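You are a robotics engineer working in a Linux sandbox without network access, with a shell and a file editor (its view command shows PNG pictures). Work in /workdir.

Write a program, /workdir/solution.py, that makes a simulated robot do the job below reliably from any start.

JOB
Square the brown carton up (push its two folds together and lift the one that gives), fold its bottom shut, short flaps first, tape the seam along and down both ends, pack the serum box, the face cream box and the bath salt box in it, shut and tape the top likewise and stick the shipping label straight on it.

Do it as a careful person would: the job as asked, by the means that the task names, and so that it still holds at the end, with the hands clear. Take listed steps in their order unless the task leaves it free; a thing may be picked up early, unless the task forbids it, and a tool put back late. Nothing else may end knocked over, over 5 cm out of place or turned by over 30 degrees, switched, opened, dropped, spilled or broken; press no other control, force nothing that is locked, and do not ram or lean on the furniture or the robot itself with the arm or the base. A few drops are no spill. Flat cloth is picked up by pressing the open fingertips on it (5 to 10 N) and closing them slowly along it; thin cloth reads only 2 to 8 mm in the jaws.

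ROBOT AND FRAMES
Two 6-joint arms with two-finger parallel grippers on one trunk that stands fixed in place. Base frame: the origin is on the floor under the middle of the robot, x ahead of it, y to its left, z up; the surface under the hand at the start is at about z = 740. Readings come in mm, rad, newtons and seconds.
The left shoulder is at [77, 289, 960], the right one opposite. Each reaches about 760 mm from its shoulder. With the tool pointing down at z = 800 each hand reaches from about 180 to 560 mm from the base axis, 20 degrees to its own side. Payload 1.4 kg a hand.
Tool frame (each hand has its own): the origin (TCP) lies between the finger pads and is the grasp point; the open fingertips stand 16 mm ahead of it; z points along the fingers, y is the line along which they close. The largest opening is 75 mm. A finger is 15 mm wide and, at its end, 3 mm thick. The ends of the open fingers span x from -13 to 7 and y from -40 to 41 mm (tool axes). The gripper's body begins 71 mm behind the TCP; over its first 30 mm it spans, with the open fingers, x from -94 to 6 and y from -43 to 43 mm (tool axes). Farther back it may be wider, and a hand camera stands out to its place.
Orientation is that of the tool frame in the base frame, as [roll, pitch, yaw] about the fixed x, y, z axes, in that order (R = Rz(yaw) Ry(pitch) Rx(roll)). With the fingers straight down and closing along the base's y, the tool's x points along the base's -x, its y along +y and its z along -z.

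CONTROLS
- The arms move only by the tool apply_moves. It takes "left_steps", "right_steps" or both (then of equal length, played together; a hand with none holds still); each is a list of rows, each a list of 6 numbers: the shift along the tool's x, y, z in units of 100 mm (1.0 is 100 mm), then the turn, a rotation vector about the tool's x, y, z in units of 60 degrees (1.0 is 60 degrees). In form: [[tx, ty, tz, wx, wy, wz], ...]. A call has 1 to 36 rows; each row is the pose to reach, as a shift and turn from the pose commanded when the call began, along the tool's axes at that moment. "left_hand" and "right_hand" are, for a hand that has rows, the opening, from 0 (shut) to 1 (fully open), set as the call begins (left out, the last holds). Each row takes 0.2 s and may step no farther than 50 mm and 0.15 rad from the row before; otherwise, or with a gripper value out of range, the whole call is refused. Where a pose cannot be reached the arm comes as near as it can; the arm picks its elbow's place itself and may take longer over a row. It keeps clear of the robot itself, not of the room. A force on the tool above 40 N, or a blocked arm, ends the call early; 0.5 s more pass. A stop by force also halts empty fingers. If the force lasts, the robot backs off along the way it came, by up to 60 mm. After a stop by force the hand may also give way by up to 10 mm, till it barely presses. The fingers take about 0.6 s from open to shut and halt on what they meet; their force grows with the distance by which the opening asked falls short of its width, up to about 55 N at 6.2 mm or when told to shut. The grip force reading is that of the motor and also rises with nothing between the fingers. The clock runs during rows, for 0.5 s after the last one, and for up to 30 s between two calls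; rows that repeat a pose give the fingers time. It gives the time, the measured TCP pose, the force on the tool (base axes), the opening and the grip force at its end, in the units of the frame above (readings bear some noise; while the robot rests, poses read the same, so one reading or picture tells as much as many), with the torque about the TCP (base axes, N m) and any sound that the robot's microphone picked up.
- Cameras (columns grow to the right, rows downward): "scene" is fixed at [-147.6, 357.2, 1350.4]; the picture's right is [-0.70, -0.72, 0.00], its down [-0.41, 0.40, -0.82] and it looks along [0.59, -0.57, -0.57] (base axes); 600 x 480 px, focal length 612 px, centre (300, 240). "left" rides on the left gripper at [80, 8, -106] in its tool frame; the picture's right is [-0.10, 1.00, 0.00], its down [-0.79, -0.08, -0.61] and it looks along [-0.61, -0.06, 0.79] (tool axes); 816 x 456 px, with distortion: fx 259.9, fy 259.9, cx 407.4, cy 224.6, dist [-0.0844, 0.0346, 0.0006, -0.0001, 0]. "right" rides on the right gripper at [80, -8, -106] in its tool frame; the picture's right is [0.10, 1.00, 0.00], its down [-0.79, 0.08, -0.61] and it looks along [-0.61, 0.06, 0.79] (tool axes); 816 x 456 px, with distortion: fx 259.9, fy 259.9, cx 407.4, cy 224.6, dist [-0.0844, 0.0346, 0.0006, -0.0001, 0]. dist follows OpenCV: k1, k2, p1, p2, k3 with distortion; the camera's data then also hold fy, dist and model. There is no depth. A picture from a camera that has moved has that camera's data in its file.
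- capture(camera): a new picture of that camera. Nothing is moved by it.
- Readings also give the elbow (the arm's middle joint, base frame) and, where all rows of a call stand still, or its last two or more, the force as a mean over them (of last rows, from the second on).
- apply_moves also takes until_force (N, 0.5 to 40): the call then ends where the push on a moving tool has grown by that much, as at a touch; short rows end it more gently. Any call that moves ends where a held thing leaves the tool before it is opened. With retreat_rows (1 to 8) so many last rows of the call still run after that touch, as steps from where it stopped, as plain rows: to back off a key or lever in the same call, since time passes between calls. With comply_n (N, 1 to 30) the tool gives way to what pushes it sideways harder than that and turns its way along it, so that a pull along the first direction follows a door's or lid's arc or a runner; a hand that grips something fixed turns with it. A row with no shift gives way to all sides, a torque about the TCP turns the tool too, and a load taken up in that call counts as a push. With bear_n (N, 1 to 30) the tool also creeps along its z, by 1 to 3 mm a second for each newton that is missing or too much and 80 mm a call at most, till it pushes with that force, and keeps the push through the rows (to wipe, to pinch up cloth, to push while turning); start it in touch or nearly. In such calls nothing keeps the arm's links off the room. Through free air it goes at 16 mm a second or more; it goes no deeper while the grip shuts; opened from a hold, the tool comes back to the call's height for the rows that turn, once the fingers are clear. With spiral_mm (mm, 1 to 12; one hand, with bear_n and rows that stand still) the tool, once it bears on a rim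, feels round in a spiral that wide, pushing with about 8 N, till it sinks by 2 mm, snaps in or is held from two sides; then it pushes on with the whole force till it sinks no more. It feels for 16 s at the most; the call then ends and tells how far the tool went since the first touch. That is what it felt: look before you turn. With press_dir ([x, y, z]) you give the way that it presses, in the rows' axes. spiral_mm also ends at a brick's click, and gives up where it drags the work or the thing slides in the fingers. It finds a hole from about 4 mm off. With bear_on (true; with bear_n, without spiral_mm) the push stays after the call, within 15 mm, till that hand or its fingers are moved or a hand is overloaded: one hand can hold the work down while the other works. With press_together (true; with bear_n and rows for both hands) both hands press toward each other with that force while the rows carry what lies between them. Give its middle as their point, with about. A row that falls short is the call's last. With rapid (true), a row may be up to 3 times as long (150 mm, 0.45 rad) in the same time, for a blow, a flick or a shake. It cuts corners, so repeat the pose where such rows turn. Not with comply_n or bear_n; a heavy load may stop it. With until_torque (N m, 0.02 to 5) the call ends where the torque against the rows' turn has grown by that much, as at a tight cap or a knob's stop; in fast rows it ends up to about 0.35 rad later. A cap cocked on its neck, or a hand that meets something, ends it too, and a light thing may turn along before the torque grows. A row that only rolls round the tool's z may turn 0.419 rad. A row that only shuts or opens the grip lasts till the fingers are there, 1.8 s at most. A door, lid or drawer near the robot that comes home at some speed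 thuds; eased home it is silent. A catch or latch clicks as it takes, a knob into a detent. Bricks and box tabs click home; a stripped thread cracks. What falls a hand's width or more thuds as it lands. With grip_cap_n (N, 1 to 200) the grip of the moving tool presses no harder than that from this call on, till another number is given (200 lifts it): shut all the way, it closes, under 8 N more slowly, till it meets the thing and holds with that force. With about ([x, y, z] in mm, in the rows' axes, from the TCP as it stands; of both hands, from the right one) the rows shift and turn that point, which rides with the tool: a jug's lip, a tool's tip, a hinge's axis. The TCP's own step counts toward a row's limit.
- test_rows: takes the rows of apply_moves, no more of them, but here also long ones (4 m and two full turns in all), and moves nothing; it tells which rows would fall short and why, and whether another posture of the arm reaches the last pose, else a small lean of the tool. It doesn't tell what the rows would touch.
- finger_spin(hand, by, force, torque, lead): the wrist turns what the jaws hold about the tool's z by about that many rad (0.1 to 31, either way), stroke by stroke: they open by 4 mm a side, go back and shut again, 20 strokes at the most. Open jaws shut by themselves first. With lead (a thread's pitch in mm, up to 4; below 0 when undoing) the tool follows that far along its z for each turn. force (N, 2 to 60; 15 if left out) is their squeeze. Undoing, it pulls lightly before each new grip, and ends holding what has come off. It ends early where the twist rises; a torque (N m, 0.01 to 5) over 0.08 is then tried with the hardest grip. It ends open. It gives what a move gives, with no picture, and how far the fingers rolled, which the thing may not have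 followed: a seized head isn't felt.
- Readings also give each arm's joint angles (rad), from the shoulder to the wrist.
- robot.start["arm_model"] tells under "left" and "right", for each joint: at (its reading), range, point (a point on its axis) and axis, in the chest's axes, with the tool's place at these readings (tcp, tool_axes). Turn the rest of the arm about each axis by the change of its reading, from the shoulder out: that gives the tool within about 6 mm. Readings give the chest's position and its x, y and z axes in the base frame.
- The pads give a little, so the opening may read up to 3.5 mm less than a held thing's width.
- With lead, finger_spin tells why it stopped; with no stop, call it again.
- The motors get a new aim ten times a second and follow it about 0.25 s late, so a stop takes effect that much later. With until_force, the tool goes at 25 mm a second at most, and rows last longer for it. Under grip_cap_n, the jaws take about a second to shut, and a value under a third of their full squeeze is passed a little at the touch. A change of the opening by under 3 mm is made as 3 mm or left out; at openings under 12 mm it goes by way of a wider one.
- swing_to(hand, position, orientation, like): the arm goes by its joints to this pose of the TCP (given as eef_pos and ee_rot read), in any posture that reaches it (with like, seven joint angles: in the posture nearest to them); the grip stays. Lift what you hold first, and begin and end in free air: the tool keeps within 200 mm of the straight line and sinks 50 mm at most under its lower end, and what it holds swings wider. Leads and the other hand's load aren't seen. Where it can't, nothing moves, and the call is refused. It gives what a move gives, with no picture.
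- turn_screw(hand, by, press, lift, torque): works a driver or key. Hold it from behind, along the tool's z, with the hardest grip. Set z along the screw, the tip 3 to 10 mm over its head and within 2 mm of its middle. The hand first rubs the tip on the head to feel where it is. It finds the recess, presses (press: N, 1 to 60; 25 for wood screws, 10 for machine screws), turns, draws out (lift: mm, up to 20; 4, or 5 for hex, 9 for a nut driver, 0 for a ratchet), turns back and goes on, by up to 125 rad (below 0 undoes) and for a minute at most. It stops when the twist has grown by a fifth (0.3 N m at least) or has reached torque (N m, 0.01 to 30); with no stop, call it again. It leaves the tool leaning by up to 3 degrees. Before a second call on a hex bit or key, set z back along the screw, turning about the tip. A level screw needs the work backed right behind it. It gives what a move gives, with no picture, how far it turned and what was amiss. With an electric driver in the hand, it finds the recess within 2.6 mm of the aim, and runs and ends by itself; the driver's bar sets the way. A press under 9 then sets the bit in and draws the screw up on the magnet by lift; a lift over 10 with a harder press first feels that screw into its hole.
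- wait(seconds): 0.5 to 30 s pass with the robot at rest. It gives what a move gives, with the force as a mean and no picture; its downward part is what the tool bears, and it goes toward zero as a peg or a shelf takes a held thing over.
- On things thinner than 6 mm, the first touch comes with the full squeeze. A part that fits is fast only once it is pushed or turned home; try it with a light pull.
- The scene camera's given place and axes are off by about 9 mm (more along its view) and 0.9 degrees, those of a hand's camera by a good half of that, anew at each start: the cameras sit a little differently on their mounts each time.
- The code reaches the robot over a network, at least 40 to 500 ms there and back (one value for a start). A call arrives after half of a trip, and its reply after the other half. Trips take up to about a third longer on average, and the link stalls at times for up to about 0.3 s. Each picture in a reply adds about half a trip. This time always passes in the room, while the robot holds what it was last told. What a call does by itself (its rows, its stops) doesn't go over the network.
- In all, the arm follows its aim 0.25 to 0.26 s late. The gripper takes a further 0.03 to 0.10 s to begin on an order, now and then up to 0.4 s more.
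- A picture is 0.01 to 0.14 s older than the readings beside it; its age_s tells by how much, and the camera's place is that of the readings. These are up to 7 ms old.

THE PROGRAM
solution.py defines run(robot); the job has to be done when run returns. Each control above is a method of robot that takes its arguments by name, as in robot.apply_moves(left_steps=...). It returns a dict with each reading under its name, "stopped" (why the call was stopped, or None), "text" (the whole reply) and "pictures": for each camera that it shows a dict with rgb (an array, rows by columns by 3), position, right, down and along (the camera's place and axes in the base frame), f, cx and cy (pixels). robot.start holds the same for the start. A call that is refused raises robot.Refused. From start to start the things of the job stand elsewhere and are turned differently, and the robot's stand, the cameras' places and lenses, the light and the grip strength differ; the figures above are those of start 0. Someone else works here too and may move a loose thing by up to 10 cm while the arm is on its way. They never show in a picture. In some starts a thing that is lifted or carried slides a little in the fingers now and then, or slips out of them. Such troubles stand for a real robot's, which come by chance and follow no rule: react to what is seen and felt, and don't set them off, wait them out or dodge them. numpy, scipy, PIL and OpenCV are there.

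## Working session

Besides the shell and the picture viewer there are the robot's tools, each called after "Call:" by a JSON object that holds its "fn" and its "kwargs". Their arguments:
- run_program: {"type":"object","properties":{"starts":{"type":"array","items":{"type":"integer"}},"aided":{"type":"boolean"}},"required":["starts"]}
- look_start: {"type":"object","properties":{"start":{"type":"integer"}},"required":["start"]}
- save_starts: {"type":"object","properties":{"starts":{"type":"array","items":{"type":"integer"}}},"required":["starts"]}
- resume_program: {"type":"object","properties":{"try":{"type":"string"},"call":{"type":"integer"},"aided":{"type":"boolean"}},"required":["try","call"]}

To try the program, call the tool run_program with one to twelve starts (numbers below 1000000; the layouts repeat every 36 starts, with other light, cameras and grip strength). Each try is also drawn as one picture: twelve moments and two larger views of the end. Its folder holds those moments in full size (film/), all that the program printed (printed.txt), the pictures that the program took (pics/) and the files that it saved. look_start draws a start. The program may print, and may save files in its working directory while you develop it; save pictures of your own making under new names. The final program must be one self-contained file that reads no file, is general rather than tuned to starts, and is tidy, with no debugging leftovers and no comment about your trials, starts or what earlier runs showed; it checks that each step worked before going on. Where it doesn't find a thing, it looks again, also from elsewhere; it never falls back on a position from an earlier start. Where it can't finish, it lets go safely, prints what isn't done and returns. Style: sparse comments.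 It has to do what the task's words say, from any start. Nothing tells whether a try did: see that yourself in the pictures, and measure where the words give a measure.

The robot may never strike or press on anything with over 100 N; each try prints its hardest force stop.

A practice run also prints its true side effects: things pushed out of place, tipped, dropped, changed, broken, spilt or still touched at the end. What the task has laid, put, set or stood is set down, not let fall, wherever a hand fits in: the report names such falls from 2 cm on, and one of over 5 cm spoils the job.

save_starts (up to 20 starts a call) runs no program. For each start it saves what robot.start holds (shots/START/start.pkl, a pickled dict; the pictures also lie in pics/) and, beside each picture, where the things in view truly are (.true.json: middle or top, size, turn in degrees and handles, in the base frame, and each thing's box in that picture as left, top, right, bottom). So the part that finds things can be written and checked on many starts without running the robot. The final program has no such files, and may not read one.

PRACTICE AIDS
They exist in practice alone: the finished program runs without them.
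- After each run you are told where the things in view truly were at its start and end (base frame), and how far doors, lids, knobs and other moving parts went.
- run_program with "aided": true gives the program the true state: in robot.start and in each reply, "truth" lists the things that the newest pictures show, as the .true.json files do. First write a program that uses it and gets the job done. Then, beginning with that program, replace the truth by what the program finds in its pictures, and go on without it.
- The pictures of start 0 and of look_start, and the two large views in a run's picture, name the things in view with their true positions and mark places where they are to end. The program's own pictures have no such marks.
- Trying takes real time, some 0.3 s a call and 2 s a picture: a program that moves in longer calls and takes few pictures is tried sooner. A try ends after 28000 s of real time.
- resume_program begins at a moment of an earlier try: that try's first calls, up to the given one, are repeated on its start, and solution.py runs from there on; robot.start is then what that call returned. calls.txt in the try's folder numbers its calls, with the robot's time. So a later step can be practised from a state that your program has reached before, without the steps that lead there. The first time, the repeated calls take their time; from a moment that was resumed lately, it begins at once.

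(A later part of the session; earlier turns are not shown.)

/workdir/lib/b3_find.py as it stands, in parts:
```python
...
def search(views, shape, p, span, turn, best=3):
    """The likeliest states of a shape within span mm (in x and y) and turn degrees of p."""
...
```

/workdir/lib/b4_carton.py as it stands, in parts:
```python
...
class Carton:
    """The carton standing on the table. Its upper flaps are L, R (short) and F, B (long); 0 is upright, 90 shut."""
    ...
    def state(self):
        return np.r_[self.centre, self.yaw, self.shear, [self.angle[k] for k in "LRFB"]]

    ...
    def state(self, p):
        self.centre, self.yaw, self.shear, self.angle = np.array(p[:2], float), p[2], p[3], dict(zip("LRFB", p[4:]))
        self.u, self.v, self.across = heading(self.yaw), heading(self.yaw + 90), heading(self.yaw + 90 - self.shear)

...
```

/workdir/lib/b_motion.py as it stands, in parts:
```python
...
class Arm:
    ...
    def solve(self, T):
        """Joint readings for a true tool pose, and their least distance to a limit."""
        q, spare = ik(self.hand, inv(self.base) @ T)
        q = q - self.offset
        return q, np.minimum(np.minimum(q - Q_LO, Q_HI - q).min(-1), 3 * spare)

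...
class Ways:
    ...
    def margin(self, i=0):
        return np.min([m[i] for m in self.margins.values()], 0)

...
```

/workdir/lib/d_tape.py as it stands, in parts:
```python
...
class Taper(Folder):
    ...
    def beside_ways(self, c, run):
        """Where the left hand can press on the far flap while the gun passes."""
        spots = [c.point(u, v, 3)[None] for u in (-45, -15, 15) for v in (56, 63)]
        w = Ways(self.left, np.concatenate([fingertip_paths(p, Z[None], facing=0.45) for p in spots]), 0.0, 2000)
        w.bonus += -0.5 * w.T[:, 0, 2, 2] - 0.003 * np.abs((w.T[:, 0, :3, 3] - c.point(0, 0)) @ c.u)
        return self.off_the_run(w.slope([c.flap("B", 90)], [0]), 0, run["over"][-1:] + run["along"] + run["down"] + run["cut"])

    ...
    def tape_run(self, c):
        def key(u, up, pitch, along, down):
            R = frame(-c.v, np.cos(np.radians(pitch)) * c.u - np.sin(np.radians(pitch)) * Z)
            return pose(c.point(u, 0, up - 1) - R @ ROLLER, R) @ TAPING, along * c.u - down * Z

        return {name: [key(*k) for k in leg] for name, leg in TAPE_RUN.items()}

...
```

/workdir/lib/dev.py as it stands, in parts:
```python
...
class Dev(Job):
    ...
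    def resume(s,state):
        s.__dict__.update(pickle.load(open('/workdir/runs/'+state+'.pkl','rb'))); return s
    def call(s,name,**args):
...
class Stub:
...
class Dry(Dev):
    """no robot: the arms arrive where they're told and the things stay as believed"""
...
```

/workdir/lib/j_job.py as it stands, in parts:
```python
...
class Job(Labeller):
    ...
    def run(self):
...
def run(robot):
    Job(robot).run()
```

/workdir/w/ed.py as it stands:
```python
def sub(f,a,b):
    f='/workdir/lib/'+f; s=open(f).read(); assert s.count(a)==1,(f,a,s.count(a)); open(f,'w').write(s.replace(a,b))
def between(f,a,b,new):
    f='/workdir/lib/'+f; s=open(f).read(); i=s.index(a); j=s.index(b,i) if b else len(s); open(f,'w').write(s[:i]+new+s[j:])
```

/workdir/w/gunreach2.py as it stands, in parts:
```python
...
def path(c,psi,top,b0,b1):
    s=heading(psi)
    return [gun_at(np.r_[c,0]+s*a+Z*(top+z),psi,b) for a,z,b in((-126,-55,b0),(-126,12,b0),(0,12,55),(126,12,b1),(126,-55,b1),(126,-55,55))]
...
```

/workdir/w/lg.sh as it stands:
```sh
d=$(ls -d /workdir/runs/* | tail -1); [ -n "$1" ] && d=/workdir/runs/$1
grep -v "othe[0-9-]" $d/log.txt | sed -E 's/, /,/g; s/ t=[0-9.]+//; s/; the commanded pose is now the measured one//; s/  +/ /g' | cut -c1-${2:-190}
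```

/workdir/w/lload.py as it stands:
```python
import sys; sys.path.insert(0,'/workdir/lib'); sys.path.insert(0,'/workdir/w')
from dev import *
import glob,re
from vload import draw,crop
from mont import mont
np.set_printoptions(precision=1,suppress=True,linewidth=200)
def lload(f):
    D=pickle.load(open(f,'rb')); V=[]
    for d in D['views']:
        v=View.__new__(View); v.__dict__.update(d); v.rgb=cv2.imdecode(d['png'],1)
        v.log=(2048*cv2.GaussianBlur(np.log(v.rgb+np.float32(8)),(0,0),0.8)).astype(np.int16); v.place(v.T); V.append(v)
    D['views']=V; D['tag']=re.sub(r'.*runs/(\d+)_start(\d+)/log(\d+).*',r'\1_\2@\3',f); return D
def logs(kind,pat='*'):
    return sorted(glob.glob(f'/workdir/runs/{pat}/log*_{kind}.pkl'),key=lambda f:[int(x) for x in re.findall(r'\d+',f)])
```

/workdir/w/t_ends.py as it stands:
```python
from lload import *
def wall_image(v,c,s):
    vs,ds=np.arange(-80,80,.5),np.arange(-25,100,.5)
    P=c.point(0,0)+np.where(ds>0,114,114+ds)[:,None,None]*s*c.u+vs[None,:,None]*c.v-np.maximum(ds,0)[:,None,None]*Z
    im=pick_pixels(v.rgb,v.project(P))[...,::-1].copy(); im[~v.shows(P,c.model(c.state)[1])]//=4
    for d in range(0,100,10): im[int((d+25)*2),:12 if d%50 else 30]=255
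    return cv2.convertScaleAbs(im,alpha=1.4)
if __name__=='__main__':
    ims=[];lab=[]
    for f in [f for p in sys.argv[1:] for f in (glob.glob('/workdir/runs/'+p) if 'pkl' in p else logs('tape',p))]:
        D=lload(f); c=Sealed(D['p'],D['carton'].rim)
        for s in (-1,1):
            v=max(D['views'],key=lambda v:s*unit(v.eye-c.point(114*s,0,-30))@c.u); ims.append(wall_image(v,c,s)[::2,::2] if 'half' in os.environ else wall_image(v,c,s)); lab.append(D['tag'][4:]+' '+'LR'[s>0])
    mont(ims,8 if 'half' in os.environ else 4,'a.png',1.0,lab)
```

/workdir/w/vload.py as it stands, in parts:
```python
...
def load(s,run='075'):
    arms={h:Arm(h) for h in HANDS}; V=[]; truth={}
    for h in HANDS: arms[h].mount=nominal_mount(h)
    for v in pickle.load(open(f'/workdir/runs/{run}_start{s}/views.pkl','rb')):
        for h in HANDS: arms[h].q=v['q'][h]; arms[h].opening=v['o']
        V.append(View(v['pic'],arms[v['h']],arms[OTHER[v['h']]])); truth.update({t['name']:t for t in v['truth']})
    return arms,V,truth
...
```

```bash
cd /workdir; bash w/lg.sh "" 200 | head -50; ls runs/082*/pics | tail -20 | tr '\n' ' '
```

```text
 way right r:reac1.9,trun5.5,cart1.9,room6.4
[177] confirm [6,-8,0] 0.61 66 true [0,0,0]
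[180] shifted | l p=[298,381,982] e=[-2,1,2]/0 W=[1,0,-2] o=0.0 | r p=[433,-116,958] e=[-3,0,-1]/1 W=[1,0,-1] o=2.6
Traceback (most recent call last):
 File "/workdir/lib/dev.py",line 15,in logged
 try: (step or s.run)()
 ~~~~~~~~~~~~~~~^^
 File "/workdir/lib/d_tape.py",line 213,in tape
 self.persist(act,review,lambda: self.taped)
 ~~~~~~~~~~~~^^^^^^^^^^^^^^^^^^^^^^^^^^^^^^^^^
 File "solution.py",line 8,in persist
 if act.__name__=='act' and 'tape' in act.__qualname__: act(); review(); return
 ~~~^^
 File "/workdir/lib/d_tape.py",line 198,in act
 self.centre(self.tape_margin)
 ~~~~~~~~~~~^^^^^^^^^^^^^^^^^^
 File "/workdir/lib/c_flaps.py",line 44,in centre
 self.persist(self.shift,self.track,fine)
 ~~~~~~~~~~~~^^^^^^^^^^^^^^^^^^^^^^^^^^^^^^
 File "solution.py",line 9,in persist
 super().persist(act,review,done,tries)
 ~~~~~~~~~~~~~~~^^^^^^^^^^^^^^^^^^^^^^^
 File "/workdir/lib/b5_look.py",line 182,in persist
 review()
 ~~~~~~^^
 File "/workdir/lib/b5_look.py",line 134,in track
 views += self.sight(corners(*c.bulk()[0],span / 5),HANDS,*side)
 ~~~~~~~~~~^^^^^^^^^^^^^^^^^^^^^^^^^^^^^^^^^^^^^^^^^^^^^^^
 File "/workdir/lib/b5_look.py",line 82,in sight
 goals[h] = self.viewpoint(h,points,other.balls(other.solve(goals[other.hand])[0],0.0),rise,swings[HANDS.index(h)])
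 ~~~~~~~~~~~~~~^^^^^^^^^^^^^^^^^^^^^^^^^^^^^^^^^^^^^^^^^^^^^^^^^^^^^^^^^^^^^^^^^^^^^^^^^^^^^^^^^^^^^^^^^^^^^^
 File "/workdir/lib/b5_look.py",line 64,in viewpoint
 lens = View(self.robot.start["pictures"][hand],arm,None,0.0)
 ~~~~~~~~~~~~~~~~~~~~~~~~~~~~^^^^^^
KeyError: 'left'

210_right.json 210_right.png 212_right.json 212_right.png 
```

```bash
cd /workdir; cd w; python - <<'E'
from ed import *
sub('dev.py','''+'.pkl','rb'))); return s''','''+'.pkl','rb'))); s.n=int(state.split('state')[1])
        s.robot.start['pictures']=pickle.load(open('/workdir/shots/%d/start.pkl'%(int(re.search(r'start(\\d+)',state)[1])%36),'rb'))['pictures']
        for a in s.arms.values(): a.__dict__.setdefault('gripping',False)
        return s''')
E
cat > t_tm.py <<'E'
import sys; sys.path.insert(0,'/workdir/lib')
from dev import *
j=Dry(Stub()); j.places={}
for rim in (ON_FLAPS,ON_BOTTOM):
  print('rim',rim)
  for yaw in (-47,-53,-59):
    for y in (-190,-220,-250,-280):
        o=f'{yaw} {y}'
        for x in (420,440,460,480,500):
            c=Carton([x,y,yaw],rim,L=90,R=90,F=44,B=44); run=j.tape_run(c)
            q,r=j.right.solve(np.array([T for leg in run.values() for T,_ in leg])); b=j.beside_ways(c,run)
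            o+=f' | {r.min():5.2f}@{r.argmin():<2d} {b.margin():4.1f}'
        print(o)
E
python t_tm.py
```

```text
rim 917.0
-47 -190 |  0.45@19  1.4 |  0.45@19  1.5 |  0.47@19  1.3 |  0.49@19  1.4 |  0.51@19  1.1
-47 -220 |  0.35@19  1.5 |  0.35@19  1.4 |  0.37@19  1.4 |  0.39@19  1.3 |  0.41@19  1.5
-47 -250 |  0.25@19  1.5 |  0.26@19  1.5 |  0.27@19  1.5 |  0.29@19  1.4 |  0.32@19  1.2
-47 -280 |  0.17@19  1.5 |  0.18@19  1.4 |  0.19@19  1.4 |  0.21@19  1.1 |  0.24@19  0.4
-53 -190 |  0.56@21  1.5 |  0.58@21  1.0 |  0.60@20  0.8 |  0.63@19  0.7 |  0.66@19  0.9
-53 -220 |  0.47@20  1.4 |  0.48@19  1.4 |  0.50@19  0.8 |  0.52@19  0.9 |  0.55@19  0.7
-53 -250 |  0.37@19  1.6 |  0.38@19  1.3 |  0.40@19  0.9 |  0.42@19  0.9 |  0.45@19  0.3
-53 -280 |  0.27@19  1.3 |  0.29@19  1.1 |  0.30@19  1.1 |  0.33@19  0.5 |  0.36@19 -0.4
-59 -190 |  0.51@16 -0.0 |  0.57@16 -0.3 |  0.62@16 -0.8 |  0.67@16 -0.6 |  0.72@16 -0.6
-59 -220 |  0.53@16  0.7 |  0.59@16  0.4 |  0.63@21  0.2 |  0.66@20  0.3 |  0.70@20 -0.9
-59 -250 |  0.49@20  0.6 |  0.51@20  0.5 |  0.53@19  0.6 |  0.56@19  0.4 |  0.60@19 -1.0
-59 -280 |  0.39@19  0.5 |  0.41@19  0.1 |  0.43@19  0.4 |  0.46@19 -1.0 |  0.50@19 -1.1
rim 843.0
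-47 -190 |  0.26@22  1.5 |  0.29@21  1.5 |  0.32@21  1.5 |  0.35@20  1.3 |  0.37@19  1.5
-47 -220 |  0.17@21  1.5 |  0.19@20  1.5 |  0.22@20  1.3 |  0.26@20  1.4 |  0.30@20  1.5
-47 -250 |  0.08@20  1.4 |  0.10@20  1.5 |  0.13@20  1.5 |  0.16@19  1.4 |  0.19@19  1.5
-47 -280 | -0.02@19  1.4 | -0.00@19  1.5 |  0.02@19  1.4 |  0.05@19  1.4 |  0.09@19  1.0
-53 -190 |  0.36@23  1.4 |  0.39@22  1.5 |  0.43@22  0.9 |  0.46@19  0.4 |  0.46@19  0.5
-53 -220 |  0.27@22  1.4 |  0.30@22  1.3 |  0.34@21  1.0 |  0.38@21  0.9 |  0.40@19  1.0
-53 -250 |  0.18@21  1.5 |  0.21@21  1.6 |  0.25@20  1.0 |  0.29@20  0.9 |  0.33@20  0.8
-53 -280 |  0.10@20  1.6 |  0.12@20  1.3 |  0.16@20  1.1 |  0.20@20  1.0 |  0.24@19  0.2
-59 -190 |  0.46@24  0.4 |  0.49@24 -0.4 |  0.53@24 -0.8 |  0.55@19 -1.2 |  0.55@19 -1.3
-59 -220 |  0.37@23  0.7 |  0.40@23  0.3 |  0.44@23 -0.5 |  0.49@22 -0.2 |  0.49@19 -0.2
-59 -250 |  0.28@22  0.8 |  0.32@22  0.4 |  0.36@22  0.2 |  0.40@22  0.6 |  0.43@19 -0.7
-59 -280 |  0.20@21  0.8 |  0.23@21  0.1 |  0.27@21  0.4 |  0.32@21  0.1 |  0.37@20 -1.0
```

```bash
cd /workdir; ls; wc -l lib/*.py; cat solution.py
```

```text
lib
old
pics
runs
shots
solution.py
src
start0
w
   209 lib/a_geom.py
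   197 lib/b2_cam.py
   245 lib/b3_find.py
   161 lib/b4_carton.py
   188 lib/b5_look.py
   333 lib/b_motion.py
   149 lib/c_flaps.py
   221 lib/d_tape.py
   138 lib/dev.py
   111 lib/f_turn.py
   165 lib/g_pack.py
   207 lib/h_square.py
    79 lib/i_label.py
    52 lib/j_job.py
  2455 total
import sys; sys.path.insert(0,'/workdir/lib')
from dev import *
class E(Dev):
    def roller(s,tag):
        super().roller(tag); s.save()
        if tag in('off','down','cut'): s.call('capture',camera='scene')
    def persist(s,act,review,done=None,tries=4):
        if act.__name__=='act' and 'tape' in act.__qualname__: act(); review(); return
        super().persist(act,review,done,tries)
def run(robot):
    j=E(robot).resume('080_start32/state175'); j.n=175
    for a in j.arms.values(): a.gripping=False
    j.stand=STANDS[0]
    j.logged(j.tape)
```

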